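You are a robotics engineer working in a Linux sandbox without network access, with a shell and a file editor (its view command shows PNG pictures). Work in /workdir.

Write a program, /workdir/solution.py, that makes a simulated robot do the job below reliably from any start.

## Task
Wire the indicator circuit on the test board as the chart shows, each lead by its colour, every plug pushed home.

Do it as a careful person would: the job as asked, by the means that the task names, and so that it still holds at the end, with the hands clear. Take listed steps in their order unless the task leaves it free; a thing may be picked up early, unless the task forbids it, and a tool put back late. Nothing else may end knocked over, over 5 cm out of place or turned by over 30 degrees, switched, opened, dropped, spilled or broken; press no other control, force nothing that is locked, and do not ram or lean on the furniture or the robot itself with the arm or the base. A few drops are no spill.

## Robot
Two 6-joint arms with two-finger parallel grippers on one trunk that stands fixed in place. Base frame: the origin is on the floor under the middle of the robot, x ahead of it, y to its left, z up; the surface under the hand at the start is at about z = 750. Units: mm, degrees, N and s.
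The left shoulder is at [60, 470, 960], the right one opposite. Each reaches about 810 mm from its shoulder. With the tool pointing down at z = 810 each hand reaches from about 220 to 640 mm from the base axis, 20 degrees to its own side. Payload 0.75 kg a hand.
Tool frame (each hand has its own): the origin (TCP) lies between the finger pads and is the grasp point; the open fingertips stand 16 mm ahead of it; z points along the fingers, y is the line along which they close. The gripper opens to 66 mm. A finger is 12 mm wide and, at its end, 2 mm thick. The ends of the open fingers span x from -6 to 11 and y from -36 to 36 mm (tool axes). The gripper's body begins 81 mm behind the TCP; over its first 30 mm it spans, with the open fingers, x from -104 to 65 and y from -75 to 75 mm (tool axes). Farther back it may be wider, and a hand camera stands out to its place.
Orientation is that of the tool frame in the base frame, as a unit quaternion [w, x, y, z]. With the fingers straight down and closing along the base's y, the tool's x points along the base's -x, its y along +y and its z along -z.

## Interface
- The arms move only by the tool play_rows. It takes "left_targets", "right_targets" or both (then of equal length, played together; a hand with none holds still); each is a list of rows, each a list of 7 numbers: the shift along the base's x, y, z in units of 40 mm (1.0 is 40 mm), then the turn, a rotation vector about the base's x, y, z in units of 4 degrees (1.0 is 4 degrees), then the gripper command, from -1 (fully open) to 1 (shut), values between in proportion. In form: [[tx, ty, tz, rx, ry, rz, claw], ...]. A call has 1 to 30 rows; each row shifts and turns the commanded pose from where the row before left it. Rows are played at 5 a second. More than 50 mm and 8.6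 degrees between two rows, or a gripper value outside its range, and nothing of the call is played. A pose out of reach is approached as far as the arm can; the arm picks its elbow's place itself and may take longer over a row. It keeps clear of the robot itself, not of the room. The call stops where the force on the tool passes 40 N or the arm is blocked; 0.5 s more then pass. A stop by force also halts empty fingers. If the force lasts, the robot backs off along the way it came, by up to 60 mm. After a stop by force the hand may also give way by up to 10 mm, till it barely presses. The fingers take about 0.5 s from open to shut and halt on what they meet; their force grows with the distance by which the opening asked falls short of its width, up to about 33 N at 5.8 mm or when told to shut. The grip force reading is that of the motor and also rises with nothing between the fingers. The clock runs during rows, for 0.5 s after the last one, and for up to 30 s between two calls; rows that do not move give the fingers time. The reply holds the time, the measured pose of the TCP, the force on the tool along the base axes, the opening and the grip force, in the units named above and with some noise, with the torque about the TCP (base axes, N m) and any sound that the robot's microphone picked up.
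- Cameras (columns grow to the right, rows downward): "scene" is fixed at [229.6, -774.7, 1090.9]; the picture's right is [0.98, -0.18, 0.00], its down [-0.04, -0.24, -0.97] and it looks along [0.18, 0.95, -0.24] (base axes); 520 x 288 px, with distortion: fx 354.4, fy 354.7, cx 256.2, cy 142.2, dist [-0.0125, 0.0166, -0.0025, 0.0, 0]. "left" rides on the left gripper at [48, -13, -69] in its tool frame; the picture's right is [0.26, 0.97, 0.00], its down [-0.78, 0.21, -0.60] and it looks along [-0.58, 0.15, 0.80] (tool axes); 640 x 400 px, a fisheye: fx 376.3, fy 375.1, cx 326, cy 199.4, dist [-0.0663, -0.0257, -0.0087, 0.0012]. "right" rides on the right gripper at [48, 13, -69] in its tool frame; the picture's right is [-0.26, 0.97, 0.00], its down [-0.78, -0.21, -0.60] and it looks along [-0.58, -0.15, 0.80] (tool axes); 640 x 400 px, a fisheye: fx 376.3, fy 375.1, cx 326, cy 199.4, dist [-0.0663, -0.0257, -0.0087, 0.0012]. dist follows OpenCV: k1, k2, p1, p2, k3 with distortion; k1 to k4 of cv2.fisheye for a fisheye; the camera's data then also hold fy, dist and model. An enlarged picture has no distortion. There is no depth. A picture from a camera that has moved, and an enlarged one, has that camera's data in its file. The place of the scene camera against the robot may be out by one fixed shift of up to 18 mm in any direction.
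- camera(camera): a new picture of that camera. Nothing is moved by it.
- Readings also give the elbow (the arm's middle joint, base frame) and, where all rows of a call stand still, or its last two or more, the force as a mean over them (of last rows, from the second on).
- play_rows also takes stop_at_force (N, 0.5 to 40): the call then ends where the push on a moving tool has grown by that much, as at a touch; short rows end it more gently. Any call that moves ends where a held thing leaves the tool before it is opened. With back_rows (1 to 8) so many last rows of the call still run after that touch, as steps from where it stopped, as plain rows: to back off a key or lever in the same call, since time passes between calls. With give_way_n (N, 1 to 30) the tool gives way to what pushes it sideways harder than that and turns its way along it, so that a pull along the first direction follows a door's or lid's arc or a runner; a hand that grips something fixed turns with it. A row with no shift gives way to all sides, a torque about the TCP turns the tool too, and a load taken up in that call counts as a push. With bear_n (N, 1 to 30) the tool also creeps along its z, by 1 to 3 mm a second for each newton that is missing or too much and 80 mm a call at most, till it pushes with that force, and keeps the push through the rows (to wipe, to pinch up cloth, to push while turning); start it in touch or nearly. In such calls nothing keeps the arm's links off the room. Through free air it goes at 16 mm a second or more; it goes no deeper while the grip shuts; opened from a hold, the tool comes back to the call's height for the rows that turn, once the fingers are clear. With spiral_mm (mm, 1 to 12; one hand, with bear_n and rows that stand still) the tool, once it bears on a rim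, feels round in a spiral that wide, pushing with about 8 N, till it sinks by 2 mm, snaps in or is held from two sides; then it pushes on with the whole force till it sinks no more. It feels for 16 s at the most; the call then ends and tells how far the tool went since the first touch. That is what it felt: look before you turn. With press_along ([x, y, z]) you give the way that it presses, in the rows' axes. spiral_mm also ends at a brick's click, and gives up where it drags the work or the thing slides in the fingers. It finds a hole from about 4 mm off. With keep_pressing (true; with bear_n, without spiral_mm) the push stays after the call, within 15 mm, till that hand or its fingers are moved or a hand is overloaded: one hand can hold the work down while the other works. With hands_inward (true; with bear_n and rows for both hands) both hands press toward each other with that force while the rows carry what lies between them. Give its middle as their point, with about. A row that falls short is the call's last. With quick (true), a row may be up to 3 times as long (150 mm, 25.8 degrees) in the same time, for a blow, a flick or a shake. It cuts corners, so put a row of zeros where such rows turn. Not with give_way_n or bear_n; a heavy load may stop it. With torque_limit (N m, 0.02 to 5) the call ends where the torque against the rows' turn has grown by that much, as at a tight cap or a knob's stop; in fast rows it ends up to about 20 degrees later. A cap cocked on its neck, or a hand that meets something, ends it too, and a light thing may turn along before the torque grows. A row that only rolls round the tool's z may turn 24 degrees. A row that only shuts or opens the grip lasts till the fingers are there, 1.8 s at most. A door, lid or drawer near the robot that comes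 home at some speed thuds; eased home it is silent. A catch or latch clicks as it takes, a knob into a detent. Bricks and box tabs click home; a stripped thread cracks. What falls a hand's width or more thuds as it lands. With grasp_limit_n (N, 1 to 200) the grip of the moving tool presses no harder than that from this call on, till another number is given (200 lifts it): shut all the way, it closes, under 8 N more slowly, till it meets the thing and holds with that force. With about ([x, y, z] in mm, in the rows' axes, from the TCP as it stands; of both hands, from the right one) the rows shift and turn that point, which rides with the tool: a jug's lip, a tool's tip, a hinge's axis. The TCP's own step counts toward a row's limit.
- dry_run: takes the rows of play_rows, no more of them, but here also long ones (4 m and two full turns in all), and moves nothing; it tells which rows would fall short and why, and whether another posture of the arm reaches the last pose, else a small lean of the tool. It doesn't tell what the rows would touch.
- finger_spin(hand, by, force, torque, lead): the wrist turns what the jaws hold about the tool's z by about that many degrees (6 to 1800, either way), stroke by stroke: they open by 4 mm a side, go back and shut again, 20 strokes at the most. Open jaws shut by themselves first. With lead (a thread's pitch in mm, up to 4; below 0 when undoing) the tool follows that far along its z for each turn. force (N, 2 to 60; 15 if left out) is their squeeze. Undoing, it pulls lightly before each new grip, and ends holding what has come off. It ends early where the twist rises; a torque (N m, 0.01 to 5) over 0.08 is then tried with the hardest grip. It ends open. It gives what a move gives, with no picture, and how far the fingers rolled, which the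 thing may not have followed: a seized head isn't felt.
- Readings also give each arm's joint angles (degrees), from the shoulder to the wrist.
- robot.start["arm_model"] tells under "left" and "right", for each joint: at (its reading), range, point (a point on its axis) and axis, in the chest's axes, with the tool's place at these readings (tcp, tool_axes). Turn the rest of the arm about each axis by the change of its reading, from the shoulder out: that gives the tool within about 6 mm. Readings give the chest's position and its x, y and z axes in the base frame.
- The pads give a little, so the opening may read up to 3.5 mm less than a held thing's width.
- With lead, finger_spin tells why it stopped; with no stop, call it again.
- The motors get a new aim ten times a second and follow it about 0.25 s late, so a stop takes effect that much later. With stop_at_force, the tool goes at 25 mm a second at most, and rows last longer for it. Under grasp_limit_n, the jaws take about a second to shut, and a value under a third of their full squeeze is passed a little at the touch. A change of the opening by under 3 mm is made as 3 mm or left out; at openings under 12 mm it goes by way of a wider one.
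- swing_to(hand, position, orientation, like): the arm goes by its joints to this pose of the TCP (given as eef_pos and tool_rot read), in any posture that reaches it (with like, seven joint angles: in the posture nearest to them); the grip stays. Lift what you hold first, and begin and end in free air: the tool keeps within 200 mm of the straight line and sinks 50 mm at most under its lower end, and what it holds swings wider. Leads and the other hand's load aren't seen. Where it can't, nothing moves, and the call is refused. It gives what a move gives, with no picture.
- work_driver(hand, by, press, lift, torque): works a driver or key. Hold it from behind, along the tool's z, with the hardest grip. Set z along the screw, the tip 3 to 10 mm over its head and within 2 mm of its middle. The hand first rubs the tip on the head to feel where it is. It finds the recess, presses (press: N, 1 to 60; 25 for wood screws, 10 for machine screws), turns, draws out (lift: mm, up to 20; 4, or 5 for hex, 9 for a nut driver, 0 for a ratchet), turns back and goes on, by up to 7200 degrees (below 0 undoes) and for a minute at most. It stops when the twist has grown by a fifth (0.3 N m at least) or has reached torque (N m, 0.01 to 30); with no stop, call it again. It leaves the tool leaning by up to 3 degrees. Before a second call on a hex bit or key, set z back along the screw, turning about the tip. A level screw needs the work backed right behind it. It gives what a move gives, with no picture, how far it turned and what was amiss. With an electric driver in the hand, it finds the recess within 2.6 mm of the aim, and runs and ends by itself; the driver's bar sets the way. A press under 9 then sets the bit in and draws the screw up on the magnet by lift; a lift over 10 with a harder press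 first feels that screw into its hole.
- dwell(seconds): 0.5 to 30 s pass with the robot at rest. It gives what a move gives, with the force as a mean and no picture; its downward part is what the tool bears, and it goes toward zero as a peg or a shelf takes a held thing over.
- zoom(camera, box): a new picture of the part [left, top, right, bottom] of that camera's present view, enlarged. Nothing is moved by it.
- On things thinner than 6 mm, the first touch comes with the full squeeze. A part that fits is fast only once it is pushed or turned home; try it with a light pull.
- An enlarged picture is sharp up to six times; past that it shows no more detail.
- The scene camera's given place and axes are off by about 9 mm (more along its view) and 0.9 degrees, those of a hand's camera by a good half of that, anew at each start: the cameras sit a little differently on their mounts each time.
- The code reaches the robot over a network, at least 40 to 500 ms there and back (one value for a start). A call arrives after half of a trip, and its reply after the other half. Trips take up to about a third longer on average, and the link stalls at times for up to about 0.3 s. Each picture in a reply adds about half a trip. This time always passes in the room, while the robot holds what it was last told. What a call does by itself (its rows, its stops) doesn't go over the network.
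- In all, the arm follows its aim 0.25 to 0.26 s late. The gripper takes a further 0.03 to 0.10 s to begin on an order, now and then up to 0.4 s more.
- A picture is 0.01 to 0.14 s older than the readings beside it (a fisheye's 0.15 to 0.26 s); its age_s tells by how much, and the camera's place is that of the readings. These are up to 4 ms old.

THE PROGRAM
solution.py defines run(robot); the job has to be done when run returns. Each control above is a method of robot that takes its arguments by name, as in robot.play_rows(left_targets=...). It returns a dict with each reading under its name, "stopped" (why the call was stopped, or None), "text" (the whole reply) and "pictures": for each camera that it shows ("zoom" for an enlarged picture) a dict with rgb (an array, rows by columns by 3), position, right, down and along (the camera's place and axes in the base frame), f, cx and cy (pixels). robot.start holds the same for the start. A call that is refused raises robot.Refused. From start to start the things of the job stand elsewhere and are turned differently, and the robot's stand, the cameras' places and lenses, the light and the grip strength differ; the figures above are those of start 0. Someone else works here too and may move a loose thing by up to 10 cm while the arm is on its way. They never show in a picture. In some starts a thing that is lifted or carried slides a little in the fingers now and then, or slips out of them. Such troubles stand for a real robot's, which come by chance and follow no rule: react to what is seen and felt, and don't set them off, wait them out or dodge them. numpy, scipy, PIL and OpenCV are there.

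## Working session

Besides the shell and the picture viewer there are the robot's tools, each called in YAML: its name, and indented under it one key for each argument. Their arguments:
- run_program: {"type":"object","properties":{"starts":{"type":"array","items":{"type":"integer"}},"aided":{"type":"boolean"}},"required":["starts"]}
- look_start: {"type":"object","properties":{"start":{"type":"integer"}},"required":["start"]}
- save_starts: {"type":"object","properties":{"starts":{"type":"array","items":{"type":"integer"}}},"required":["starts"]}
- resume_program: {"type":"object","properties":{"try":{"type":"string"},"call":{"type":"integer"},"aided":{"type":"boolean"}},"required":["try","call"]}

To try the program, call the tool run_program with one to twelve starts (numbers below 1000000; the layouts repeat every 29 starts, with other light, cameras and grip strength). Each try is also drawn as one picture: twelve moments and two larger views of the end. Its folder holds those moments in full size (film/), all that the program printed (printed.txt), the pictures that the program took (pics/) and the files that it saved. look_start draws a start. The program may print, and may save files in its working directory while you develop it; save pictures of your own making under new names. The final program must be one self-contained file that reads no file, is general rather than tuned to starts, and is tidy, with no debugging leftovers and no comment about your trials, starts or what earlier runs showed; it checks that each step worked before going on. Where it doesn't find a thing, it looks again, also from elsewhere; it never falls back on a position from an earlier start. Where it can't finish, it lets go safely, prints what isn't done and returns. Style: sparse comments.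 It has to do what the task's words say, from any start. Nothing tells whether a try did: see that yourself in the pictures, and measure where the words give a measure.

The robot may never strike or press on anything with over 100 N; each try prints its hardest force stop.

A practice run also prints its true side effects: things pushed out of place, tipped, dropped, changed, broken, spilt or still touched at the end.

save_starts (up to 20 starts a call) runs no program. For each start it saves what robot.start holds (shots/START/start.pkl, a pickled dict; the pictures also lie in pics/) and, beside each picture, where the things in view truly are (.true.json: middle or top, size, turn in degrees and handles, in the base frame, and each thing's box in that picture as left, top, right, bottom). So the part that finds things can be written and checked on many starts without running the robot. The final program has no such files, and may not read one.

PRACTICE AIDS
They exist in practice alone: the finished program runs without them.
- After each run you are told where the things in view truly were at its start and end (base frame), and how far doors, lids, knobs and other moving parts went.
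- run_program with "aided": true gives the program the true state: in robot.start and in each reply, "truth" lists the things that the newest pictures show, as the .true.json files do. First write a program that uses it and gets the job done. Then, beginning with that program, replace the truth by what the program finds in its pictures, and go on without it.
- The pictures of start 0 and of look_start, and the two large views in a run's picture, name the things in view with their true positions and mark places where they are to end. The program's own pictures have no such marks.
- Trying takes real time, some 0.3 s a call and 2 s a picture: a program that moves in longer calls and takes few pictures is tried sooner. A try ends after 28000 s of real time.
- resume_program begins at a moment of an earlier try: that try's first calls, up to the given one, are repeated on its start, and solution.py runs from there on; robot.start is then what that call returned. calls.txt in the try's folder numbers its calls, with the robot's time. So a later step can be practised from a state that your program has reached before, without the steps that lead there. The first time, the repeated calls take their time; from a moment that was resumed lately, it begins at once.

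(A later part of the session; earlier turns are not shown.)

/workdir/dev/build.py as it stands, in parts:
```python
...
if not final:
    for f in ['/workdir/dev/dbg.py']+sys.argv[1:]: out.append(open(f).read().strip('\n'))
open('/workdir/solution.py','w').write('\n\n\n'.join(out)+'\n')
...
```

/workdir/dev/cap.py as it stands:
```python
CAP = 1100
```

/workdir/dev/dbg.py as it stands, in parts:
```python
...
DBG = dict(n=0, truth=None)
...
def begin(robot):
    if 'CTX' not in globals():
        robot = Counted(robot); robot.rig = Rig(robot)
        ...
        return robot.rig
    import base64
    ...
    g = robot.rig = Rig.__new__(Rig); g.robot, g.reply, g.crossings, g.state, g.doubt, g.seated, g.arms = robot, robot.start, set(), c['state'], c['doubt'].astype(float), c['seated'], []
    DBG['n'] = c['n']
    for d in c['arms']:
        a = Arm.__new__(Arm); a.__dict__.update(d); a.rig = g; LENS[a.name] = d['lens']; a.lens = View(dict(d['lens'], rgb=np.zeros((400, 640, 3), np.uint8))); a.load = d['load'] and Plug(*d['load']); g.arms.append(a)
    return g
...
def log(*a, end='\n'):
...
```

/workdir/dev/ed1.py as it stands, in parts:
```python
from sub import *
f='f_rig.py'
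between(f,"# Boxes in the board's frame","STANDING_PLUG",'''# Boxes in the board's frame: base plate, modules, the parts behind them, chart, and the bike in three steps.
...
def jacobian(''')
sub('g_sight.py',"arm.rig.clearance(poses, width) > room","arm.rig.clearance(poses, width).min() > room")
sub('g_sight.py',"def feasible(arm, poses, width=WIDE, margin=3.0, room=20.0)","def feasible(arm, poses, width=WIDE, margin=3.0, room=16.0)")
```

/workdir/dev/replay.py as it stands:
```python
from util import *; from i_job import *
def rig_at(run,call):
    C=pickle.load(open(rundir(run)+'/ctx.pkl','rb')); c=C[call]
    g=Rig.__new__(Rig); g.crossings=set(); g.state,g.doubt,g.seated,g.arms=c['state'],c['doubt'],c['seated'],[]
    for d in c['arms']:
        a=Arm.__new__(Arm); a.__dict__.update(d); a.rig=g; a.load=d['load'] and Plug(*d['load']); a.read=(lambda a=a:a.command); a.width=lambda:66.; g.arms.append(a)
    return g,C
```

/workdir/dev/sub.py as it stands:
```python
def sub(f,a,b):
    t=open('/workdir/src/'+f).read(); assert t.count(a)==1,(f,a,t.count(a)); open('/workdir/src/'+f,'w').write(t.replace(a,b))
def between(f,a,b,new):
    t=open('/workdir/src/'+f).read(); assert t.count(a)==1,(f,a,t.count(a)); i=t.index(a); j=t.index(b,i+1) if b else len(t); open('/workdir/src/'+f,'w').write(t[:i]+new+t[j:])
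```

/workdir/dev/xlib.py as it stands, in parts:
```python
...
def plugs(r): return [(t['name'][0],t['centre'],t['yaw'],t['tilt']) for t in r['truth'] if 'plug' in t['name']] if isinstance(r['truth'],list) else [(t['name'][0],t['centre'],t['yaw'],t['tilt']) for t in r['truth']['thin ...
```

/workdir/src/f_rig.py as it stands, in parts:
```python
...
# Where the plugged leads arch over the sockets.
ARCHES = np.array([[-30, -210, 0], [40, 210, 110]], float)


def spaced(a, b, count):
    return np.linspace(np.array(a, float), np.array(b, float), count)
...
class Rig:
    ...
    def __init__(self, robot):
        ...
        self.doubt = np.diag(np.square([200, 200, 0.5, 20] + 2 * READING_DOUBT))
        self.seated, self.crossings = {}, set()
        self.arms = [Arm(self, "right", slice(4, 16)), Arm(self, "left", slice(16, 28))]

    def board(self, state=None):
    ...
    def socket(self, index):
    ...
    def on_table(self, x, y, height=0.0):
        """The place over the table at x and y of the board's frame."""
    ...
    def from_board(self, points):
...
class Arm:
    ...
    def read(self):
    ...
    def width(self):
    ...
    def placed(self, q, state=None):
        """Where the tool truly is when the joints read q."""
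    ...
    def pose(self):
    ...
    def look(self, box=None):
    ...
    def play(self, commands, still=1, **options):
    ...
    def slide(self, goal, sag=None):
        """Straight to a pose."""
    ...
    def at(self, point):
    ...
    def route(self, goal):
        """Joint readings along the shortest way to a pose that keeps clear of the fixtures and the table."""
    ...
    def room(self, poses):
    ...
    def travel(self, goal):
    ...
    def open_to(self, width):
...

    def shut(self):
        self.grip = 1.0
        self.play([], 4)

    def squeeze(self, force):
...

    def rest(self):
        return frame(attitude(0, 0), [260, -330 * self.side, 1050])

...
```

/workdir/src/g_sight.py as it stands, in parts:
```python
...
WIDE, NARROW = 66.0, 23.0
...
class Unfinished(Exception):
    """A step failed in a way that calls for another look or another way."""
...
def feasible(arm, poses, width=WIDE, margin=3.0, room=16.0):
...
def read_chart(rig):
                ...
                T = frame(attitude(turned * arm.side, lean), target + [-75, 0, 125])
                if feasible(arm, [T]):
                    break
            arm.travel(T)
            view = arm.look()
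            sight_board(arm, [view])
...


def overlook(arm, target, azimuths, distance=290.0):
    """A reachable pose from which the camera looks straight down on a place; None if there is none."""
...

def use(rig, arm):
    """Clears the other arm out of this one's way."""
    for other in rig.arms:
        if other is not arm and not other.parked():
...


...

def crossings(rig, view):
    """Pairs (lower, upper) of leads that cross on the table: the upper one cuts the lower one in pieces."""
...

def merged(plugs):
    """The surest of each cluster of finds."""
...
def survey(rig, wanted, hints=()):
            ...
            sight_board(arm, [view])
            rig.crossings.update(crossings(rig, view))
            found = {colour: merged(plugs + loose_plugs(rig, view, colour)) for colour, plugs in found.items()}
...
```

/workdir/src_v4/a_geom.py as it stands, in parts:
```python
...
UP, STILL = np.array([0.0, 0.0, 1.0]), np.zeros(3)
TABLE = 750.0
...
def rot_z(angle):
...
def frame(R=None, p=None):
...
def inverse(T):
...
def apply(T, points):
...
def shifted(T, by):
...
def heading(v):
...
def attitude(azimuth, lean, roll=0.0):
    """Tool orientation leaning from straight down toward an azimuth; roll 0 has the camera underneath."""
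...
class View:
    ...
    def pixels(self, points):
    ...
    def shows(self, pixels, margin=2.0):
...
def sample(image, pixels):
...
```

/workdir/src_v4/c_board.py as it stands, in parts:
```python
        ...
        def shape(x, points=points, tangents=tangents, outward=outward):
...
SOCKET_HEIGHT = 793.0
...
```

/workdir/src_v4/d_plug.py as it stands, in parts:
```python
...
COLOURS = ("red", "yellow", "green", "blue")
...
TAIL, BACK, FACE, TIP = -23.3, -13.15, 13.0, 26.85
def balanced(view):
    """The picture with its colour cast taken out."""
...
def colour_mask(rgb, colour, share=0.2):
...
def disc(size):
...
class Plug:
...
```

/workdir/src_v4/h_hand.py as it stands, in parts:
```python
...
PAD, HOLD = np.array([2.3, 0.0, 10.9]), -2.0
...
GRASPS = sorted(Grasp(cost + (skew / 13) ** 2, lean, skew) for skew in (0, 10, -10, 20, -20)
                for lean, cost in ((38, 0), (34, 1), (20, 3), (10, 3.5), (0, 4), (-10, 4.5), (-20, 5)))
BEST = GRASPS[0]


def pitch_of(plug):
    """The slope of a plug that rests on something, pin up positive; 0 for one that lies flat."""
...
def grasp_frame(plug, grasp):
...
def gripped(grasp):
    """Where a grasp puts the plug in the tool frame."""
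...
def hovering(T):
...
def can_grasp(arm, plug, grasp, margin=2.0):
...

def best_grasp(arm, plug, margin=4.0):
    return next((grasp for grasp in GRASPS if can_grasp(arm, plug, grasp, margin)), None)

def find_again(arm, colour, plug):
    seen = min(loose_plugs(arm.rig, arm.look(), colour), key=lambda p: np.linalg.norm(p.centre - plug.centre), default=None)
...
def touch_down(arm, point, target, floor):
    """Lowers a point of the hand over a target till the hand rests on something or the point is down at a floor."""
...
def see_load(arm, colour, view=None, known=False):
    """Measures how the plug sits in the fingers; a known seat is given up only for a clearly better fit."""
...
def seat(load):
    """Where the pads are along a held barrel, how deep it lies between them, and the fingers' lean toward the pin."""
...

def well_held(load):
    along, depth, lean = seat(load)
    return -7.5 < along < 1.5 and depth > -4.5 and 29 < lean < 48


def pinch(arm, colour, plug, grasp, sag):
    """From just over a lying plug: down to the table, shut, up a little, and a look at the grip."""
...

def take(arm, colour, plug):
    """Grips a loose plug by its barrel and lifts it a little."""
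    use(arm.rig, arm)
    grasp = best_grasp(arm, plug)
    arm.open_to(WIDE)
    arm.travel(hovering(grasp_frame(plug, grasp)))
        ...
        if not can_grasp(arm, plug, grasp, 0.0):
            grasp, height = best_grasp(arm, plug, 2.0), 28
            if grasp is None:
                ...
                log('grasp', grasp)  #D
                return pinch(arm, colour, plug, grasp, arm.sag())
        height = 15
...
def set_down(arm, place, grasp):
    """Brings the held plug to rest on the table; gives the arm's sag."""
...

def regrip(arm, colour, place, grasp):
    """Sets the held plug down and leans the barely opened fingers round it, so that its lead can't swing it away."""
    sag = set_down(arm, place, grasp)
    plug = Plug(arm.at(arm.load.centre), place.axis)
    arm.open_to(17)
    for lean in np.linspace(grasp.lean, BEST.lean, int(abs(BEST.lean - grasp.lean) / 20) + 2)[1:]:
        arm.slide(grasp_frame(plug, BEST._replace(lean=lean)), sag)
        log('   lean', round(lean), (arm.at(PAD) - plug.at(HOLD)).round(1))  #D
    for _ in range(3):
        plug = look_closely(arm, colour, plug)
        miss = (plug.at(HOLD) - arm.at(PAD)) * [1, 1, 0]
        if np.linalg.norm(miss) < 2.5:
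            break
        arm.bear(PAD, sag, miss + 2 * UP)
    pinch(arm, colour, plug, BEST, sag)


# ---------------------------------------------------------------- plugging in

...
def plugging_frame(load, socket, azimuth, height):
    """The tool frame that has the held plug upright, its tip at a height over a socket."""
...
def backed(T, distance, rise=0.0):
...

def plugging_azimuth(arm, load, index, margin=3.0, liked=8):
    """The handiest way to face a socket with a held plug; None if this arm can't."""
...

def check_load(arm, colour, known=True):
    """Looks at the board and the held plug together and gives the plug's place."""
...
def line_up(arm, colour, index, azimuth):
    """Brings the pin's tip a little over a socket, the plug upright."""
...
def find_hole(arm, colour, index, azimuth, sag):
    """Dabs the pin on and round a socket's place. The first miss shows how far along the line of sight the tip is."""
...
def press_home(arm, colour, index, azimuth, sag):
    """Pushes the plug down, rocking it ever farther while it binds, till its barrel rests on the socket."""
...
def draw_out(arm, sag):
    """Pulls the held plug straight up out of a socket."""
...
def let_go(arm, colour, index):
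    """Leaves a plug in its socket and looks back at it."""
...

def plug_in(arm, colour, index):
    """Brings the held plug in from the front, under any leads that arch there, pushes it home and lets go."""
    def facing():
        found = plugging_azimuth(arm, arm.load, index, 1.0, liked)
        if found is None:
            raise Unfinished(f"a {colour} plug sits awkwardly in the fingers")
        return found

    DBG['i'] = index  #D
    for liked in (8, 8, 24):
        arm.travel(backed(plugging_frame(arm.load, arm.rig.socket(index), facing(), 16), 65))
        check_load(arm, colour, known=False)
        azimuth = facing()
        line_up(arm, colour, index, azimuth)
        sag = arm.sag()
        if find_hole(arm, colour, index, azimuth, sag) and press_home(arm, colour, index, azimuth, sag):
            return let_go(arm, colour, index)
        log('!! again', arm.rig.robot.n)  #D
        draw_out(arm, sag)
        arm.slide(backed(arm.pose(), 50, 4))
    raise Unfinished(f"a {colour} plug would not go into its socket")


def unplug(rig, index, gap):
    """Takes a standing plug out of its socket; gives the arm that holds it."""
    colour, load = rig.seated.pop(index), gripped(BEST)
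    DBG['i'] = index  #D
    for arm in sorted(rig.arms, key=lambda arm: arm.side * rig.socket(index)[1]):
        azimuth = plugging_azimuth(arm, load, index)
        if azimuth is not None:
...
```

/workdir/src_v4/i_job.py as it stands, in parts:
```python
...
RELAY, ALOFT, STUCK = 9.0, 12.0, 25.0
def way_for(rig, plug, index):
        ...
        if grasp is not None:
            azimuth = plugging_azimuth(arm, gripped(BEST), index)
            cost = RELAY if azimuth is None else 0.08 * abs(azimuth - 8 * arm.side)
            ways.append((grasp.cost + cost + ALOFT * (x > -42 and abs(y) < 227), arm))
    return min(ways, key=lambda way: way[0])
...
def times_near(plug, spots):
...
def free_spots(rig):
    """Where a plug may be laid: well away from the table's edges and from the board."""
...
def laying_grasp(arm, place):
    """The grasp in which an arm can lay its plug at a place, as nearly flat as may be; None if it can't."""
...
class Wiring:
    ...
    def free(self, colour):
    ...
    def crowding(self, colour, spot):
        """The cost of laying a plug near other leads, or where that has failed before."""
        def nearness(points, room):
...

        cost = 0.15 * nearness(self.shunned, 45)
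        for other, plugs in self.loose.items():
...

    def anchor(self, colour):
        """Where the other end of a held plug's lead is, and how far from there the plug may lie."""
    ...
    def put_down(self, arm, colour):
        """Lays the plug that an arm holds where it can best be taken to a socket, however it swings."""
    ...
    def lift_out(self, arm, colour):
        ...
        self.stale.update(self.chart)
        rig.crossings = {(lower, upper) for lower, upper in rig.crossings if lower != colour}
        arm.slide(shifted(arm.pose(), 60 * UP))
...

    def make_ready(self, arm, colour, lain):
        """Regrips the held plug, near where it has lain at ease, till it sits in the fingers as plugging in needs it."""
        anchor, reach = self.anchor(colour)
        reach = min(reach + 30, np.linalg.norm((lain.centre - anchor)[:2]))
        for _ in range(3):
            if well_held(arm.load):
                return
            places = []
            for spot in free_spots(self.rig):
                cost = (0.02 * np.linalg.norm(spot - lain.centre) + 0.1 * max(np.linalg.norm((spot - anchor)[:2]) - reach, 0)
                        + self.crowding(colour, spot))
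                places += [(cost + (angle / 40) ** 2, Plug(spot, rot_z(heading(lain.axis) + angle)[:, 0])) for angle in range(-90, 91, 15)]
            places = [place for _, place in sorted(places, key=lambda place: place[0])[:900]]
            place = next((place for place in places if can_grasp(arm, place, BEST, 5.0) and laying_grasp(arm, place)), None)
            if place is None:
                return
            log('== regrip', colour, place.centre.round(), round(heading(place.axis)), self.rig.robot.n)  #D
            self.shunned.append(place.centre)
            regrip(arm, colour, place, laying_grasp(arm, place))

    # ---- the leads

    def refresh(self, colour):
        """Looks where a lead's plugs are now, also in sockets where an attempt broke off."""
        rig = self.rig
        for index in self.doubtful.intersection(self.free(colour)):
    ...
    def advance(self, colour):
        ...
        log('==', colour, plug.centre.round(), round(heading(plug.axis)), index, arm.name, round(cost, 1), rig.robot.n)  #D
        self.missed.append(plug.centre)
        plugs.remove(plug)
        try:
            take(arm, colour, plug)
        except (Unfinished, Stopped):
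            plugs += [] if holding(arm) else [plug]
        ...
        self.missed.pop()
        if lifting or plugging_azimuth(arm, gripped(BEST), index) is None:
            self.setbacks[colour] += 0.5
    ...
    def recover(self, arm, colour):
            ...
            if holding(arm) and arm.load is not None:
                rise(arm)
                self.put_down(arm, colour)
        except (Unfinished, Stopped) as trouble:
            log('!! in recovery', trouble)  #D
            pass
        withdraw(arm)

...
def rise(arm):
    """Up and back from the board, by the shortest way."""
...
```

```bash
cd /workdir/dev && cat > ed2.py <<'E'
from sub import *
f='g_sight.py'
between(f,"def crossings(","def merged",'''def lead_masks(rig, view):
    """Where each colour shows against the table in front of the board; this also renews the map of the leads."""
    T = inverse(rig.board()) @ view.pose
    rays = view.rays(np.stack(np.meshgrid(*map(np.arange, view.size)), -1)[::4, ::4]) @ T[:3, :3].T
    x = T[0, 3] + rays[..., 0] * (TABLE - SOCKET_HEIGHT - T[2, 3]) / np.minimum(rays[..., 2], -0.05)
    table = cv2.resize(np.uint8((x > -300) & (x < -40)), view.size.tolist()) * (view.hidden < 0.5)
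    rgb, px = balanced(view), view.pixels(apply(rig.board(), CELLS))
    masks = {colour: colour_mask(rgb, colour) * table for colour in COLOURS}
    for colour, mask in masks.items():
        here = sample(cv2.morphologyEx(mask, cv2.MORPH_OPEN, disc(3)), px) > 0
        rig.covered[colour] = np.where(view.shows(px, 20), here, rig.covered[colour])
    return masks


def crossings(masks):
    """Pairs (lower, upper) of leads that cross: the upper one cuts the lower one in pieces."""
    for lower, mask in masks.items():
        _, labels, stats, _ = cv2.connectedComponentsWithStats(mask)
        for upper in set(COLOURS) - {lower}:
            near = cv2.dilate(cv2.morphologyEx(masks[upper], cv2.MORPH_OPEN, disc(3)), disc(7))
            if sum(k > 0 and stats[k, cv2.CC_STAT_AREA] > 40 for k in np.unique(labels * near)) > 1:
                yield lower, upper


''')
sub(f,"crossings(rig, view))","crossings(lead_masks(rig, view)))")
sub(f,'''        if feasible(arm, [T]):
            return T
    return None
''','''        if feasible(arm, [T], margin=9.0):
            return T
    return None
''')
f='f_rig.py'
sub(f,'''ARCHES = np.array([[-30, -210, 0], [40, 210, 110]], float)
''','''ARCHES = np.array([[-30, -210, 0], [40, 210, 110]], float)
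# A grid on the table in front of the board, for a map of the leads.
CELLS = np.array([[[x, y, TABLE + 2 - SOCKET_HEIGHT] for y in range(-290, 400, 4)] for x in range(-270, -50, 4)])
''')
sub(f,'''        self.seated, self.crossings = {}, set()
''','''        self.seated, self.crossings = {}, set()
        self.covered = dict.fromkeys(COLOURS, np.zeros(CELLS.shape[:2], bool))
''')
f='h_hand.py'
sub(f,'''BEST = GRASPS[0]
''','''BEST = GRASPS[0]
# A plug that is turned against the table lags the fingers by some degrees.
OVERSHOT = BEST._replace(lean=44)
''')
between(f,"def best_grasp","def find_again",'''def best_grasp(arm, plug, margin=4.0, steep=False):
    grasps = sorted(GRASPS, key=lambda grasp: steep and grasp.lean > 30)
    return next((grasp for grasp in grasps if can_grasp(arm, plug, grasp, margin)), None)


''')
between(f,"def well_held","def pinch",'''def well_held(load):
    _, depth, lean = seat(load)
    return depth > -4.5 and 29 < lean < 48


''')
sub(f,'''def take(arm, colour, plug):
    """Grips a loose plug by its barrel and lifts it a little."""
    use(arm.rig, arm)
    grasp = best_grasp(arm, plug)
''','''def take(arm, colour, plug, steep):
    """Grips a loose plug by its barrel and lifts it a little; steep fingers need less room."""
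    use(arm.rig, arm)
    grasp = best_grasp(arm, plug, steep=steep)
''')
sub(f,"best_grasp(arm, plug, 2.0), 28","best_grasp(arm, plug, 2.0, steep), 28")
between(f,"def regrip(","# ---------------------------------------------------------------- plugging",'''def regrip(arm, colour, place, grasp):
    """Sets the held plug down and leans the fingers round it, in a grip so light that the table keeps it level."""
    sag = set_down(arm, place, grasp)
    pivot, last = arm.at(PAD) - UP, OVERSHOT.lean if seat(arm.load)[2] < 44 else 32
    arm.squeeze(2.5)
    for lean in np.linspace(grasp.lean, last, int(abs(last - grasp.lean) / 20) + 2)[1:]:
        R = attitude(heading(place.axis), lean, 180)
        arm.slide(frame(R, pivot - R @ PAD), sag)
        log('   lean', round(lean), (arm.at(PAD) - pivot).round(1))  #D
    touch_down(arm, PAD, arm.at(PAD), place.centre[2] - 4)
    arm.shut()
    arm.load = gripped(BEST)
    lift(arm, colour, sag)


''')
between(f,"def pinch(","def take(",'''def lift(arm, colour, sag):
    arm.slide(shifted(arm.pose(), 35 * UP), sag)
    see_load(arm, colour)
    log('held', DBG['n'], arm.width(), seat(arm.load).round(1), round(arm.load.quality, 2), arm.rig.robot.n)  #D


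def pinch(arm, colour, plug, grasp):
    """From just over a lying plug: down to the table, shut, up a little, and a look at the grip."""
    sag = arm.sag()
    touch_down(arm, PAD, plug.at(HOLD), plug.centre[2] - 4)
    log('down', arm.at(PAD) - plug.at(HOLD))  #D
    arm.shut()
    arm.load = gripped(grasp)
    lift(arm, colour, sag)


''')
sub(f,"pinch(arm, colour, plug, grasp, arm.sag())","pinch(arm, colour, plug, grasp)")
sub(f,"    arm.squeeze(2.5)\n","    arm.shut(2.5)\n")
between(f,"def plugging_azimuth","def check_load",'''def facing(arm, load, index, margin=5.5, liked=8):
    """The handiest azimuth from which to plug a held plug in, with its cost; None if this arm can't."""
    rig, ways = arm.rig, []
    for angle in range(-30, 56, 5):
        azimuth = angle * arm.side + rig.state[3]
        home = plugging_frame(load, rig.socket(index), azimuth, FACE - TIP)
        poses = [home, shifted(home, 35 * UP), backed(home, 70, 28)]
        ways.append((0.06 * abs(angle - liked) + 0.4 * max(12 - min(map(arm.margin, poses)), 0), azimuth, poses))
    return next(((azimuth, cost) for cost, azimuth, poses in sorted(ways, key=lambda way: way[0])
                 if feasible(arm, poses, NARROW, margin, 1.0)), None)


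''')
between(f,"def plug_in(","def unplug",'''def plug_in(arm, colour, index):
    """Pushes the held plug home and lets go. It comes from the front, under any leads that arch there;
    a second try comes from above, over a lead that hangs low."""
    def azimuth_now():
        way = facing(arm, arm.load, index, 3.0, liked)
        if way is None:
            raise Unfinished(f"a {colour} plug sits awkwardly in the fingers")
        return way[0]

    DBG['i'] = index  #D
    for liked, distance, height in ((8, 65, 16), (8, -5, 60), (24, 65, 16)):
        arm.travel(backed(plugging_frame(arm.load, arm.rig.socket(index), azimuth_now(), height), distance))
        check_load(arm, colour, known=False)
        azimuth = azimuth_now()
        line_up(arm, colour, index, azimuth)
        sag = arm.sag()
        if find_hole(arm, colour, index, azimuth, sag) and press_home(arm, colour, index, azimuth, sag):
            return let_go(arm, colour, index)
        log('!! again', arm.rig.robot.n)  #D
        draw_out(arm, sag)
        arm.slide(backed(arm.pose(), 50, 4))
    raise Unfinished(f"a {colour} plug would not go into its socket")


''')
between(f,"    for arm in sorted(rig.arms, key=lambda arm: arm.side * rig.socket(index)[1]):\n        azimuth","    use(rig, arm)\n    arm.open_to(NARROW + 3)\n    T =",'''    ways = [(way, arm) for arm in rig.arms if (way := facing(arm, load, index))]
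    if not ways:
        raise Unfinished(f"a {colour} plug can't be reached in its socket")
    (azimuth, _), arm = min(ways, key=lambda way: way[0][1])
''')
f='f_rig.py'
between(f,"    def shut(self)","    def rest(",'''    def shut(self, force=200):
        self.grip = 1.0
        self.play([], 4, grasp_limit_n=force)

''')
f='i_job.py'
sub(f,'''            azimuth = plugging_azimuth(arm, gripped(BEST), index)
            cost = RELAY if azimuth is None else 0.08 * abs(azimuth - 8 * arm.side)
''','''            _, cost = facing(arm, gripped(BEST), index) or (None, RELAY)
''')
sub(f,"plugging_azimuth(arm, gripped(BEST), index) is None","facing(arm, gripped(BEST), index) is None")
between(f,"        cost = 0.15 * nearness(self.shunned","    def anchor",'''        others = [other for other in self.chart if other != colour and self.free(other)]
        cells = CELLS[np.any([self.rig.covered[other] for other in COLOURS if other != colour], 0)]
        gap = np.linalg.norm(cells - self.rig.from_board(spot), axis=1).min(initial=32)
        return (0.2 * (32 - gap) + 0.1 * nearness(self.shunned, 45)
                + 0.15 * nearness([plug.centre for other in others for plug in self.loose[other]], 60))

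''')
sub(f,"rig.crossings = {(lower, upper) for lower, upper in rig.crossings if lower != colour}","rig.crossings = {pair for pair in rig.crossings if colour not in pair}")
between(f,"    def make_ready","    # ---- the leads",'''    def make_ready(self, arm, colour, lain):
        """Regrips the held plug at a clear spot till it sits in the fingers as plugging in needs it."""
        anchor, reach = self.anchor(colour)
        for _ in range(2):
            if not -8.5 < seat(arm.load)[0] < 2.5:
                raise Unfinished(f"a {colour} plug is held too near its end")
            if well_held(arm.load):
                return
            arm.slide(shifted(arm.pose(), 50 * UP))
            lead_masks(self.rig, arm.look())
            places = []
            for spot in free_spots(self.rig):
                cost = 0.015 * np.linalg.norm(spot - lain.centre) + 0.1 * max(np.linalg.norm((spot - anchor)[:2]) - reach, 0)
                cost += self.crowding(colour, spot)
                places += [(cost + (angle / 55) ** 2, Plug(spot, rot_z(heading(lain.axis) + angle)[:, 0]))
                           for angle in range(-120, 121, 15)]
            places = [place for _, place in sorted(places, key=lambda place: place[0])[:1200]]
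            place = next((place for place in places if can_grasp(arm, place, OVERSHOT, 8.0) and laying_grasp(arm, place)), None)
            if place is None:
                return
            log('== regrip', colour, place.centre.round(), round(heading(place.axis)), round(self.crowding(colour, place.centre), 1), self.rig.robot.n)  #D
            self.shunned.append(place.centre)
            regrip(arm, colour, place, laying_grasp(arm, place))

''')
sub(f,'''        self.missed.append(plug.centre)
        plugs.remove(plug)
        try:
            take(arm, colour, plug)
''','''        steep = times_near(plug, self.missed) % 2 == 1
        self.missed.append(plug.centre)
        plugs.remove(plug)
        try:
            take(arm, colour, plug, steep)
''')
E
python3 ed2.py && sed -i "s/g.crossings=set();/g.crossings=set(); g.covered=dict.fromkeys(COLOURS, np.zeros(CELLS.shape[:2], bool));/" replay.py && python3 - <<'E'
t=open('/workdir/dev/dbg.py').read()
t=t.replace("    DBG['n'] = c['n']\n","    DBG['n'] = c['n']; g.covered = dict.fromkeys(COLOURS, np.zeros(CELLS.shape[:2], bool))\n").replace("a = Arm.__new__(Arm); a.__dict__","a = Arm.__new__(Arm); a.resting_sag, a.jolted = np.zeros(6), False; a.__dict__")
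open('/workdir/dev/dbg.py','w').write(t)
E
cat > t3.py <<'E'
from replay import *
import time, f_rig
class Rb: n=0
f_rig.log=print
g,C=rig_at('36/17',324); g.robot=Rb
arm=g.arms[1]
plug=Plug([392,226,750.],rot_z(91)[:,0])
gr=best_grasp(arm,plug); print(gr, g.state[:4])
goal=hovering(grasp_frame(plug,gr)); t0=time.time()
path=arm.route(goal); print(time.time()-t0)
for i,q in enumerate(path[::4]):
    T=arm.placed(q)
    print(i,q.round(), 'tcp',T[:3,3].round(),'room',arm.room([T]).round(), 'br', apply(T,[-113,0,-122]).round())
g.seated={}; g.state[4:]=0
for y in (-125,-80,-30,20,68):
    g.state[:4]=523,y,793,0
    for arm in g.arms:
        arm.trim=np.eye(4); t0=time.time()
        print(y,arm.name[0],*['%10s'%('-' if w is None else '%d/%.1f'%(w[0]*arm.side,w[1])) for w in (facing(arm,gripped(BEST),i) for i in range(8))], round(time.time()-t0,2))
    for x,first,azs in ((-150,-300,(90,60,120)),(-70,-250,(60,30,0)),(-230,-250,(120,90,150))):
        print('   ',x,[''.join(a.name[0] for a in g.arms if overlook(a,g.on_table(x,yy),np.multiply(azs,a.side)) is not None and a.side*g.on_table(x,yy)[1]<200) for yy in np.arange(first,401,100)])
E
python3 t3.py
```

```text
Grasp(cost=0.0, lean=38, skew=0) [527.59 -80.   792.96   0.2 ]
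0.28899073600769043
0 [ 21.   6. 109.  22.  61.  98.] tcp [396. 271. 938.] room [28.] br [ 401.  419. 1012.]
1 [ 24.   7. 110.  19.  62.  90.] tcp [380. 265. 930.] room [36.] br [ 414.  406. 1012.]
2 [ 28.   7. 110.  16.  64.  80.] tcp [360. 258. 920.] room [52.] br [ 428.  380. 1010.]
3 [ 33.   8. 111.  11.  66.  68.] tcp [336. 250. 907.] room [48.] br [ 437.  337. 1005.]
4 [ 37.  12. 108.   6.  69.  54.] tcp [326. 240. 893.] room [41.] br [453. 279. 994.]
5 [ 41.  18. 104.   1.  73.  39.] tcp [326. 230. 878.] room [41.] br [459. 212. 976.]
6 [45. 23. 99. -4. 77. 23.] tcp [325. 220. 864.] room [65.] br [447. 147. 950.]
7 [48. 29. 93. -9. 81.  7.] tcp [333. 210. 850.] room [51.] br [429.  94. 920.]
8 [ 49.  36.  85. -14.  86.  -8.] tcp [356. 201. 837.] room [51.] br [419.  57. 891.]
9 [ 50.  42.  78. -19.  90. -21.] tcp [375. 194. 827.] room [33.] br [408.  36. 866.]
10 [ 50.  47.  72. -23.  93. -31.] tcp [390. 189. 819.] room [24.] br [398.  25. 848.]
-125 r     30/1.3     10/0.1     10/0.1     10/0.1     10/0.1     10/0.1     10/0.1      5/0.2 0.06
-125 l     10/0.1     10/0.1     20/0.7     35/3.2          -          -          -          - 0.08
    -150 ['r', 'r', 'r', 'r', 'rl', 'rl', 'l', 'l']
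    -70 ['r', 'r', 'r', 'rl', 'rl', 'l', 'l']
    -230 ['r', 'r', 'r', 'rl', 'rl', 'rl', 'l']
-80 r          -     30/1.3     10/0.1     10/0.1     10/0.1     10/0.1     10/0.1     10/0.1 0.06
-80 l     10/0.1     10/0.1     10/0.1     20/0.7          -          -          -          - 0.07
    -150 ['r', 'r', 'r', 'rl', 'rl', 'l', 'l', 'l']
    -70 ['r', 'r', 'r', 'rl', 'l', 'l', 'l']
    -230 ['r', 'r', 'rl', 'rl', 'rl', 'l', 'l']
-30 r          -          -     20/0.7     10/0.1     10/0.1     10/0.1     10/0.1     10/0.1 0.06
-30 l     10/0.1     10/0.1     10/0.1     10/0.1     25/1.2          -          -          - 0.07
    -150 ['r', 'r', 'r', 'rl', 'rl', 'l', 'l', 'l']
    -70 ['r', 'r', 'r', 'rl', 'l', 'l', 'l']
    -230 ['r', 'r', 'rl', 'rl', 'rl', 'l', 'l']
20 r          -          -     35/3.9     20/0.9     10/0.1     10/0.1     10/0.1     10/0.1 0.07
20 l     10/0.1     10/0.1     10/0.1     10/0.1     10/0.1     25/1.1          -          - 0.07
    -150 ['r', 'r', 'rl', 'rl', 'l', 'l', 'l', 'l']
    -70 ['r', 'r', 'rl', 'l', 'l', 'l', 'l']
    -230 ['r', 'rl', 'rl', 'rl', 'l', 'l', 'l']
68 r          -          -          -     35/3.9     15/0.4     10/0.1     10/0.1     10/0.1 0.07
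68 l     10/0.1     10/0.1     10/0.1     10/0.1     10/0.1     10/0.1     30/2.0          - 0.08
    -150 ['r', 'r', 'rl', 'rl', 'l', 'l', 'l', 'l']
    -70 ['r', 'r', 'rl', 'l', 'l', 'l', 'l']
    -230 ['r', 'rl', 'rl', 'rl', 'l', 'l', 'l']
```

```bash
cd /workdir/dev && python3 - <<'E'
from sub import *
sub('i_job.py','''                rise(arm)
                self.put_down(arm, colour)
        except (Unfinished, Stopped) as trouble:
            log('!! in recovery', trouble)  #D
            pass
''','''                arm.shut()
                rise(arm)
                self.put_down(arm, colour)
        except (Unfinished, Stopped) as trouble:
            log('!! in recovery', trouble)  #D
            pass
''')
E
cd .. && echo 'CAP=1300' > dev/cap.py && python3 dev/build.py dev/cap.py
```

```text
(no output)
```

run_program:
  starts: [3,26,17,19,6,9,11,12,13,18,20,21]
  aided: true

```text
start 3: the program ran to its end; ended at 1034 s after 553 calls; force stops 0; side effects: none; picture: runs/042_start3/film.png
truly, at the start (base frame, mm): red lead middle [416.0, 104.0, 754.0]; red plug middle [408.0, 281.0, 756.0], turned 1.0 degrees; red plug middle [392.0, -71.0, 757.0], turned 23.0 degrees; yellow lead middle [307.0, 114.0, 753.0]; yellow plug middle [298.0, 294.0, 756.0], turned 5.0 degrees; yellow plug middle [286.0, -64.0, 756.0], turned -10.0 degrees; blue lead middle [421.0, 69.0, 753.0]; blue plug middle [377.0, 241.0, 756.0], turned 11.0 degrees; blue plug middle [434.0, -108.0, 756.0], turned 5.0 degrees; green lead middle [394.0, -31.0, 753.0]; green plug middle [359.0, 141.0, 756.0], turned 14.0 degrees; green plug middle [373.0, -205.0, 756.0], turned -7.0 degrees
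truly, at the end (base frame, mm): red lead middle [513.0, 96.0, 879.0]; red plug middle [523.0, 212.0, 804.0], turned 70.0 degrees; red plug middle [523.0, -12.0, 804.0], turned -11.0 degrees; yellow lead middle [572.0, -106.0, 869.0]; yellow plug middle [523.0, -60.0, 804.0], turned -27.0 degrees; yellow plug middle [523.0, -124.0, 804.0], turned 106.0 degrees; blue lead middle [521.0, -32.0, 858.0]; blue plug middle [523.0, 100.0, 804.0], turned 1.0 degrees; blue plug middle [523.0, -172.0, 804.0], turned -103.0 degrees; green lead middle [511.0, 150.0, 872.0]; green plug middle [523.0, 164.0, 804.0], turned -19.0 degrees; green plug middle [523.0, 52.0, 804.0], turned 15.0 degrees
seated 8 troubles 0 relays 0 lifts 1 rakes 0 regrips 2 calls 553

start 26: the program ran to its end; ended at 1015 s after 635 calls; force stops 0; side effects: none; picture: runs/042_start26/film.png
truly, at the start (base frame, mm): red lead middle [381.0, -42.0, 753.0]; red plug middle [360.0, 137.0, 756.0], turned 22.0 degrees; red plug middle [375.0, -222.0, 756.0], turned 4.0 degrees; yellow lead middle [293.0, -31.0, 753.0]; yellow plug middle [268.0, 147.0, 756.0], turned 11.0 degrees; yellow plug middle [290.0, -210.0, 756.0], turned -5.0 degrees; blue lead middle [420.0, -122.0, 755.0]; blue plug middle [405.0, 65.0, 756.0], turned -4.0 degrees; blue plug middle [369.0, -292.0, 756.0], turned 177.0 degrees; green lead middle [421.0, -96.0, 753.0]; green plug middle [344.0, 68.0, 757.0], turned -124.0 degrees; green plug middle [466.0, -271.0, 756.0], turned -96.0 degrees
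truly, at the end (base frame, mm): red lead middle [502.0, 3.0, 879.0]; red plug middle [523.0, 112.0, 804.0], turned 54.0 degrees; red plug middle [523.0, -112.0, 804.0], turned 7.0 degrees; yellow lead middle [529.0, -220.0, 890.0]; yellow plug middle [523.0, -160.0, 804.0], turned 3.0 degrees; yellow plug middle [523.0, -224.0, 804.0], turned -16.0 degrees; blue lead middle [533.0, -143.0, 875.0]; blue plug middle [523.0, 0.0, 804.0], turned 0.0 degrees; blue plug middle [523.0, -272.0, 804.0], turned -20.0 degrees; green lead middle [502.0, 27.0, 884.0]; green plug middle [523.0, 64.0, 804.0], turned 0.0 degrees; green plug middle [523.0, -48.0, 804.0], turned 12.0 degrees
seated 8 troubles 1 relays 1 lifts 0 rakes 1 regrips 5 calls 635

start 17: the program ran to its end; ended at 1606 s after 830 calls; force stops 0; side effects: none; picture: runs/042_start17/film.png
truly, at the start (base frame, mm): red lead middle [420.0, 51.0, 753.0]; red plug middle [389.0, 237.0, 756.0], turned 0.0 degrees; red plug middle [386.0, -121.0, 756.0], turned -8.0 degrees; yellow lead middle [281.0, -43.0, 753.0]; yellow plug middle [268.0, 136.0, 756.0], turned 7.0 degrees; yellow plug middle [265.0, -221.0, 756.0], turned -9.0 degrees; blue lead middle [399.0, -55.0, 753.0]; blue plug middle [378.0, 124.0, 756.0], turned 10.0 degrees; blue plug middle [391.0, -234.0, 756.0], turned -7.0 degrees; green lead middle [462.0, -39.0, 753.0]; green plug middle [427.0, 135.0, 756.0], turned 33.0 degrees; green plug middle [470.0, -220.0, 756.0], turned 2.0 degrees
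truly, at the end (base frame, mm): red lead middle [541.0, 0.0, 892.0]; red plug middle [523.0, 112.0, 804.0], turned 47.0 degrees; red plug middle [523.0, -112.0, 804.0], turned 2.0 degrees; yellow lead middle [487.0, -205.0, 858.0]; yellow plug middle [523.0, -224.0, 804.0], turned -167.0 degrees; yellow plug middle [523.0, -160.0, 804.0], turned 15.0 degrees; blue lead middle [529.0, -133.0, 859.0]; blue plug middle [523.0, -272.0, 804.0], turned 163.0 degrees; blue plug middle [523.0, 0.0, 804.0], turned -145.0 degrees; green lead middle [533.0, 34.0, 888.0]; green plug middle [523.0, 64.0, 804.0], turned -1.0 degrees; green plug middle [523.0, -48.0, 804.0], turned 1.0 degrees
truly, parts that move: rear wheel turns from 0 (shut) to 360 (open) degrees: 0 at the start, 0 to 0 on the way, 0 at the end
seated 8 troubles 5 relays 0 lifts 3 rakes 1 regrips 3 calls 830

start 19: the program ran to its end; ended at 1570 s after 836 calls; force stops 0; side effects: none; picture: runs/042_start19/film.png
truly, at the start (base frame, mm): red lead middle [367.0, 6.0, 754.0]; red plug middle [355.0, 186.0, 756.0], turned -3.0 degrees; red plug middle [356.0, -172.0, 756.0], turned -5.0 degrees; yellow lead middle [364.0, 50.0, 753.0]; yellow plug middle [409.0, 222.0, 756.0], turned -13.0 degrees; yellow plug middle [290.0, -112.0, 756.0], turned -18.0 degrees; blue lead middle [448.0, 92.0, 753.0]; blue plug middle [473.0, 268.0, 756.0], turned 1.0 degrees; blue plug middle [445.0, -89.0, 756.0], turned 7.0 degrees; green lead middle [434.0, -86.0, 753.0]; green plug middle [466.0, 90.0, 756.0], turned -4.0 degrees; green plug middle [374.0, -256.0, 756.0], turned -22.0 degrees
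truly, at the end (base frame, mm): red lead middle [542.0, 54.0, 878.0]; red plug middle [523.0, -62.0, 804.0], turned 18.0 degrees; red plug middle [523.0, 162.0, 804.0], turned 26.0 degrees; yellow lead middle [521.0, -123.0, 895.0]; yellow plug middle [523.0, -110.0, 804.0], turned 90.0 degrees; yellow plug middle [523.0, -174.0, 804.0], turned 12.0 degrees; blue lead middle [530.0, -83.0, 858.0]; blue plug middle [523.0, 50.0, 804.0], turned -17.0 degrees; blue plug middle [523.0, -222.0, 804.0], turned -123.0 degrees; green lead middle [507.0, 44.0, 829.0]; green plug middle [523.0, 114.0, 804.0], turned 124.0 degrees; green plug middle [523.0, 2.0, 804.0], turned 14.0 degrees
truly, parts that move: rear wheel turns from 0 (shut) to 360 (open) degrees: 0 at the start, 0 to 0 on the way, 0 at the end
seated 8 troubles 4 relays 1 lifts 1 rakes 2 regrips 6 calls 836

start 6: the program ran to its end; ended at 1555 s after 860 calls; force stops 0; side effects: none; picture: runs/042_start6/film.png
truly, at the start (base frame, mm): red lead middle [420.0, 60.0, 753.0]; red plug middle [411.0, 239.0, 756.0], turned 3.0 degrees; red plug middle [384.0, -109.0, 757.0], turned 136.0 degrees; yellow lead middle [296.0, -63.0, 753.0]; yellow plug middle [280.0, 116.0, 756.0], turned 8.0 degrees; yellow plug middle [283.0, -242.0, 756.0], turned -8.0 degrees; blue lead middle [425.0, -54.0, 756.0]; blue plug middle [427.0, 124.0, 756.0], turned -2.0 degrees; blue plug middle [384.0, -227.0, 756.0], turned -10.0 degrees; green lead middle [348.0, -64.0, 753.0]; green plug middle [332.0, 114.0, 756.0], turned 10.0 degrees; green plug middle [335.0, -243.0, 756.0], turned -7.0 degrees
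truly, at the end (base frame, mm): red lead middle [532.0, 39.0, 879.0]; red plug middle [523.0, 162.0, 804.0], turned -178.0 degrees; red plug middle [523.0, -62.0, 804.0], turned 42.0 degrees; yellow lead middle [543.0, -166.0, 887.0]; yellow plug middle [523.0, -110.0, 804.0], turned -1.0 degrees; yellow plug middle [523.0, -174.0, 804.0], turned -18.0 degrees; blue lead middle [527.0, -84.0, 866.0]; blue plug middle [523.0, -222.0, 804.0], turned 129.0 degrees; blue plug middle [523.0, 50.0, 804.0], turned -154.0 degrees; green lead middle [530.0, 76.0, 895.0]; green plug middle [523.0, 114.0, 804.0], turned 16.0 degrees; green plug middle [523.0, 2.0, 804.0], turned 6.0 degrees
truly, parts that move: rear wheel turns from 0 (shut) to 360 (open) degrees: 0 at the start, 0 to 0 on the way, 0 at the end
seated 8 troubles 7 relays 1 lifts 1 rakes 0 regrips 3 calls 860

start 9: the program ran to its end; ended at 1200 s after 675 calls; force stops 0; side effects: none; picture: runs/042_start9/film.png
truly, at the start (base frame, mm): red lead middle [373.0, 47.0, 753.0]; red plug middle [327.0, 221.0, 756.0], turned 19.0 degrees; red plug middle [390.0, -131.0, 756.0], turned 3.0 degrees; yellow lead middle [280.0, 2.0, 753.0]; yellow plug middle [272.0, 182.0, 756.0], turned 5.0 degrees; yellow plug middle [259.0, -176.0, 756.0], turned -10.0 degrees; blue lead middle [400.0, -79.0, 753.0]; blue plug middle [405.0, 100.0, 756.0], turned 1.0 degrees; blue plug middle [366.0, -255.0, 756.0], turned -15.0 degrees; green lead middle [336.0, -38.0, 753.0]; green plug middle [319.0, 141.0, 756.0], turned 10.0 degrees; green plug middle [324.0, -217.0, 756.0], turned -6.0 degrees
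truly, at the end (base frame, mm): red lead middle [524.0, 60.0, 883.0]; red plug middle [523.0, 162.0, 804.0], turned 33.0 degrees; red plug middle [523.0, -62.0, 804.0], turned 19.0 degrees; yellow lead middle [512.0, -174.0, 860.0]; yellow plug middle [522.0, -174.0, 804.0], turned -35.0 degrees; yellow plug middle [523.0, -110.0, 804.0], turned 23.0 degrees; blue lead middle [528.0, -87.0, 867.0]; blue plug middle [523.0, 50.0, 804.0], turned 11.0 degrees; blue plug middle [523.0, -222.0, 804.0], turned -54.0 degrees; green lead middle [514.0, 70.0, 895.0]; green plug middle [523.0, 114.0, 804.0], turned 52.0 degrees; green plug middle [523.0, 2.0, 804.0], turned 4.0 degrees
truly, parts that move: rear wheel turns from 0 (shut) to 360 (open) degrees: 0 at the start, 0 to 0 on the way, 0 at the end
seated 8 troubles 0 relays 0 lifts 1 rakes 0 regrips 3 calls 675

start 11: the program ran to its end; ended at 993 s after 532 calls; force stops 0; side effects: none; picture: runs/042_start11/film.png
truly, at the start (base frame, mm): red lead middle [459.0, 13.0, 754.0]; red plug middle [454.0, 192.0, 756.0], turned 6.0 degrees; red plug middle [450.0, -165.0, 756.0], turned -6.0 degrees; yellow lead middle [280.0, 51.0, 753.0]; yellow plug middle [259.0, 230.0, 756.0], turned 9.0 degrees; yellow plug middle [272.0, -128.0, 756.0], turned -6.0 degrees; blue lead middle [432.0, 71.0, 753.0]; blue plug middle [415.0, 250.0, 756.0], turned 8.0 degrees; blue plug middle [420.0, -108.0, 756.0], turned -8.0 degrees; green lead middle [330.0, -8.0, 753.0]; green plug middle [314.0, 171.0, 756.0], turned 10.0 degrees; green plug middle [318.0, -187.0, 756.0], turned -6.0 degrees
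truly, at the end (base frame, mm): red lead middle [531.0, 100.0, 883.0]; red plug middle [523.0, 212.0, 804.0], turned 30.0 degrees; red plug middle [523.0, -12.0, 804.0], turned 19.0 degrees; yellow lead middle [514.0, -114.0, 892.0]; yellow plug middle [523.0, -60.0, 804.0], turned -22.0 degrees; yellow plug middle [523.0, -124.0, 804.0], turned -14.0 degrees; blue lead middle [527.0, -36.0, 870.0]; blue plug middle [523.0, 100.0, 804.0], turned -5.0 degrees; blue plug middle [523.0, -172.0, 804.0], turned -33.0 degrees; green lead middle [520.0, 157.0, 840.0]; green plug middle [523.0, 52.0, 804.0], turned -7.0 degrees; green plug middle [523.0, 164.0, 804.0], turned -2.0 degrees
truly, parts that move: rear wheel turns from 0 (shut) to 360 (open) degrees: 0 at the start, 0 to 0 on the way, 0 at the end
seated 8 troubles 1 relays 0 lifts 0 rakes 0 regrips 1 calls 532

start 12: the program ran to its end; ended at 899 s after 486 calls; force stops 0; side effects: none; picture: runs/042_start12/film.png
truly, at the start (base frame, mm): red lead middle [400.0, 21.0, 753.0]; red plug middle [383.0, 200.0, 756.0], turned 10.0 degrees; red plug middle [388.0, -158.0, 756.0], turned -6.0 degrees; yellow lead middle [275.0, -63.0, 753.0]; yellow plug middle [266.0, 117.0, 756.0], turned 5.0 degrees; yellow plug middle [254.0, -241.0, 756.0], turned -10.0 degrees; blue lead middle [457.0, -29.0, 753.0]; blue plug middle [438.0, 150.0, 756.0], turned 8.0 degrees; blue plug middle [446.0, -208.0, 756.0], turned -7.0 degrees; green lead middle [319.0, -77.0, 753.0]; green plug middle [315.0, 102.0, 756.0], turned 6.0 degrees; green plug middle [293.0, -255.0, 756.0], turned -10.0 degrees
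truly, at the end (base frame, mm): red lead middle [523.0, 53.0, 885.0]; red plug middle [523.0, 162.0, 804.0], turned 70.0 degrees; red plug middle [523.0, -62.0, 804.0], turned 15.0 degrees; yellow lead middle [516.0, -192.0, 838.0]; yellow plug middle [523.0, -174.0, 804.0], turned 2.0 degrees; yellow plug middle [523.0, -110.0, 804.0], turned -8.0 degrees; blue lead middle [533.0, -86.0, 869.0]; blue plug middle [523.0, 50.0, 804.0], turned -20.0 degrees; blue plug middle [523.0, -222.0, 804.0], turned -34.0 degrees; green lead middle [522.0, 89.0, 887.0]; green plug middle [523.0, 114.0, 804.0], turned -2.0 degrees; green plug middle [523.0, 2.0, 804.0], turned 14.0 degrees
seated 8 troubles 0 relays 0 lifts 0 rakes 0 regrips 0 calls 486

start 13: the program ran to its end; ended at 857 s after 459 calls; force stops 0; side effects: none; picture: runs/042_start13/film.png
truly, at the start (base frame, mm): red lead middle [385.0, 19.0, 753.0]; red plug middle [386.0, 198.0, 756.0], turned 4.0 degrees; red plug middle [355.0, -158.0, 756.0], turned -12.0 degrees; yellow lead middle [291.0, 43.0, 753.0]; yellow plug middle [298.0, 221.0, 756.0], turned 4.0 degrees; yellow plug middle [290.0, -137.0, 756.0], turned -7.0 degrees; blue lead middle [458.0, 64.0, 753.0]; blue plug middle [466.0, 244.0, 756.0], turned -1.0 degrees; blue plug middle [428.0, -112.0, 756.0], turned -13.0 degrees; green lead middle [315.0, -44.0, 753.0]; green plug middle [318.0, 135.0, 756.0], turned 3.0 degrees; green plug middle [282.0, -221.0, 756.0], turned -13.0 degrees
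truly, at the end (base frame, mm): red lead middle [530.0, 57.0, 884.0]; red plug middle [523.0, 162.0, 804.0], turned 53.0 degrees; red plug middle [523.0, -62.0, 804.0], turned 15.0 degrees; yellow lead middle [539.0, -112.0, 891.0]; yellow plug middle [523.0, -110.0, 804.0], turned 79.0 degrees; yellow plug middle [523.0, -174.0, 804.0], turned 15.0 degrees; blue lead middle [539.0, -83.0, 864.0]; blue plug middle [523.0, 50.0, 804.0], turned -19.0 degrees; blue plug middle [523.0, -222.0, 804.0], turned 53.0 degrees; green lead middle [523.0, 91.0, 884.0]; green plug middle [523.0, 114.0, 804.0], turned 20.0 degrees; green plug middle [523.0, 2.0, 804.0], turned 15.0 degrees
truly, parts that move: rear wheel turns from 0 (shut) to 360 (open) degrees: 0 at the start, 0 to 0 on the way, 0 at the end
seated 8 troubles 0 relays 0 lifts 0 rakes 0 regrips 0 calls 459

start 18: the program ran to its end; ended at 2351 s after 1305 calls; force stops 4, the hardest at 42 N; side effects: none; picture: runs/042_start18/film.png
truly, at the start (base frame, mm): red lead middle [398.0, -72.0, 753.0]; red plug middle [383.0, 107.0, 756.0], turned 7.0 degrees; red plug middle [383.0, -250.0, 756.0], turned -7.0 degrees; yellow lead middle [283.0, -20.0, 753.0]; yellow plug middle [280.0, 159.0, 756.0], turned 5.0 degrees; yellow plug middle [281.0, -199.0, 756.0], turned -5.0 degrees; blue lead middle [418.0, 15.0, 753.0]; blue plug middle [355.0, 181.0, 756.0], turned 20.0 degrees; blue plug middle [431.0, -168.0, 756.0], turned 5.0 degrees; green lead middle [319.0, -95.0, 753.0]; green plug middle [301.0, 83.0, 756.0], turned 11.0 degrees; green plug middle [307.0, -275.0, 756.0], turned -6.0 degrees
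truly, at the end (base frame, mm): red lead middle [497.0, -1.0, 868.0]; red plug middle [523.0, 112.0, 804.0], turned -1.0 degrees; red plug middle [523.0, -112.0, 804.0], turned -77.0 degrees; yellow lead middle [460.0, -4.0, 787.0]; yellow plug middle [371.0, 71.0, 756.0], turned 108.0 degrees; yellow plug middle [433.0, -159.0, 757.0], turned -30.0 degrees; blue lead middle [549.0, -129.0, 856.0]; blue plug middle [523.0, 0.0, 804.0], turned -15.0 degrees; blue plug middle [523.0, -272.0, 804.0], turned 36.0 degrees; green lead middle [497.0, -19.0, 867.0]; green plug middle [523.0, 64.0, 804.0], turned -3.0 degrees; green plug middle [523.0, -48.0, 804.0], turned -14.0 degrees
truly, parts that move: rear wheel turns from 0 (shut) to 360 (open) degrees: 0 at the start, 0 to 0 on the way, 0 at the end
Stopped early: cap.
Not done: yellow in socket 6, yellow in socket 7 (counted from the left)
seated 6 troubles 27 relays 13 lifts 0 rakes 1 regrips 8 calls 1306

start 20: the program ran to its end; ended at 940 s after 552 calls; force stops 0; side effects: none; picture: runs/042_start20/film.png
truly, at the start (base frame, mm): red lead middle [427.0, 56.0, 754.0]; red plug middle [416.0, 234.0, 756.0], turned 2.0 degrees; red plug middle [403.0, -120.0, 756.0], turned -6.0 degrees; yellow lead middle [296.0, -77.0, 753.0]; yellow plug middle [269.0, 101.0, 756.0], turned 11.0 degrees; yellow plug middle [293.0, -256.0, 756.0], turned -4.0 degrees; blue lead middle [428.0, 12.0, 753.0]; blue plug middle [361.0, 177.0, 756.0], turned 20.0 degrees; blue plug middle [460.0, -164.0, 756.0], turned 10.0 degrees; green lead middle [343.0, -38.0, 753.0]; green plug middle [307.0, 138.0, 756.0], turned 16.0 degrees; green plug middle [350.0, -217.0, 756.0], turned 0.0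 degrees
truly, at the end (base frame, mm): red lead middle [520.0, 58.0, 885.0]; red plug middle [523.0, 162.0, 804.0], turned 53.0 degrees; red plug middle [523.0, -62.0, 804.0], turned 1.0 degrees; yellow lead middle [539.0, -170.0, 888.0]; yellow plug middle [523.0, -110.0, 804.0], turned 0.0 degrees; yellow plug middle [523.0, -174.0, 804.0], turned -20.0 degrees; blue lead middle [518.0, -76.0, 840.0]; blue plug middle [523.0, -222.0, 804.0], turned -88.0 degrees; blue plug middle [523.0, 50.0, 804.0], turned 34.0 degrees; green lead middle [517.0, 75.0, 892.0]; green plug middle [523.0, 114.0, 804.0], turned 70.0 degrees; green plug middle [523.0, 2.0, 804.0], turned 16.0 degrees
seated 8 troubles 0 relays 0 lifts 1 rakes 0 regrips 1 calls 552

start 21: the program ran to its end; ended at 1360 s after 659 calls; force stops 0; side effects: none; picture: runs/042_start21/film.png
truly, at the start (base frame, mm): red lead middle [363.0, 49.0, 759.0]; red plug middle [375.0, 228.0, 756.0], turned 5.0 degrees; red plug middle [344.0, -129.0, 756.0], turned -15.0 degrees; yellow lead middle [296.0, -20.0, 753.0]; yellow plug middle [276.0, 159.0, 756.0], turned 9.0 degrees; yellow plug middle [286.0, -199.0, 756.0], turned -6.0 degrees; blue lead middle [441.0, 3.0, 753.0]; blue plug middle [441.0, 182.0, 756.0], turned 3.0 degrees; blue plug middle [412.0, -175.0, 756.0], turned -14.0 degrees; green lead middle [388.0, -59.0, 755.0]; green plug middle [375.0, 116.0, 756.0], turned -3.0 degrees; green plug middle [351.0, -230.0, 756.0], turned -14.0 degrees
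truly, at the end (base frame, mm): red lead middle [534.0, 63.0, 875.0]; red plug middle [523.0, 162.0, 804.0], turned -19.0 degrees; red plug middle [523.0, -62.0, 804.0], turned -179.0 degrees; yellow lead middle [547.0, -166.0, 864.0]; yellow plug middle [523.0, -110.0, 804.0], turned 15.0 degrees; yellow plug middle [523.0, -174.0, 804.0], turned 38.0 degrees; blue lead middle [541.0, -87.0, 867.0]; blue plug middle [523.0, 50.0, 804.0], turned -9.0 degrees; blue plug middle [523.0, -222.0, 804.0], turned -33.0 degrees; green lead middle [551.0, 73.0, 832.0]; green plug middle [523.0, 2.0, 804.0], turned 166.0 degrees; green plug middle [523.0, 114.0, 804.0], turned 129.0 degrees
seated 8 troubles 2 relays 1 lifts 1 rakes 0 regrips 2 calls 659
```

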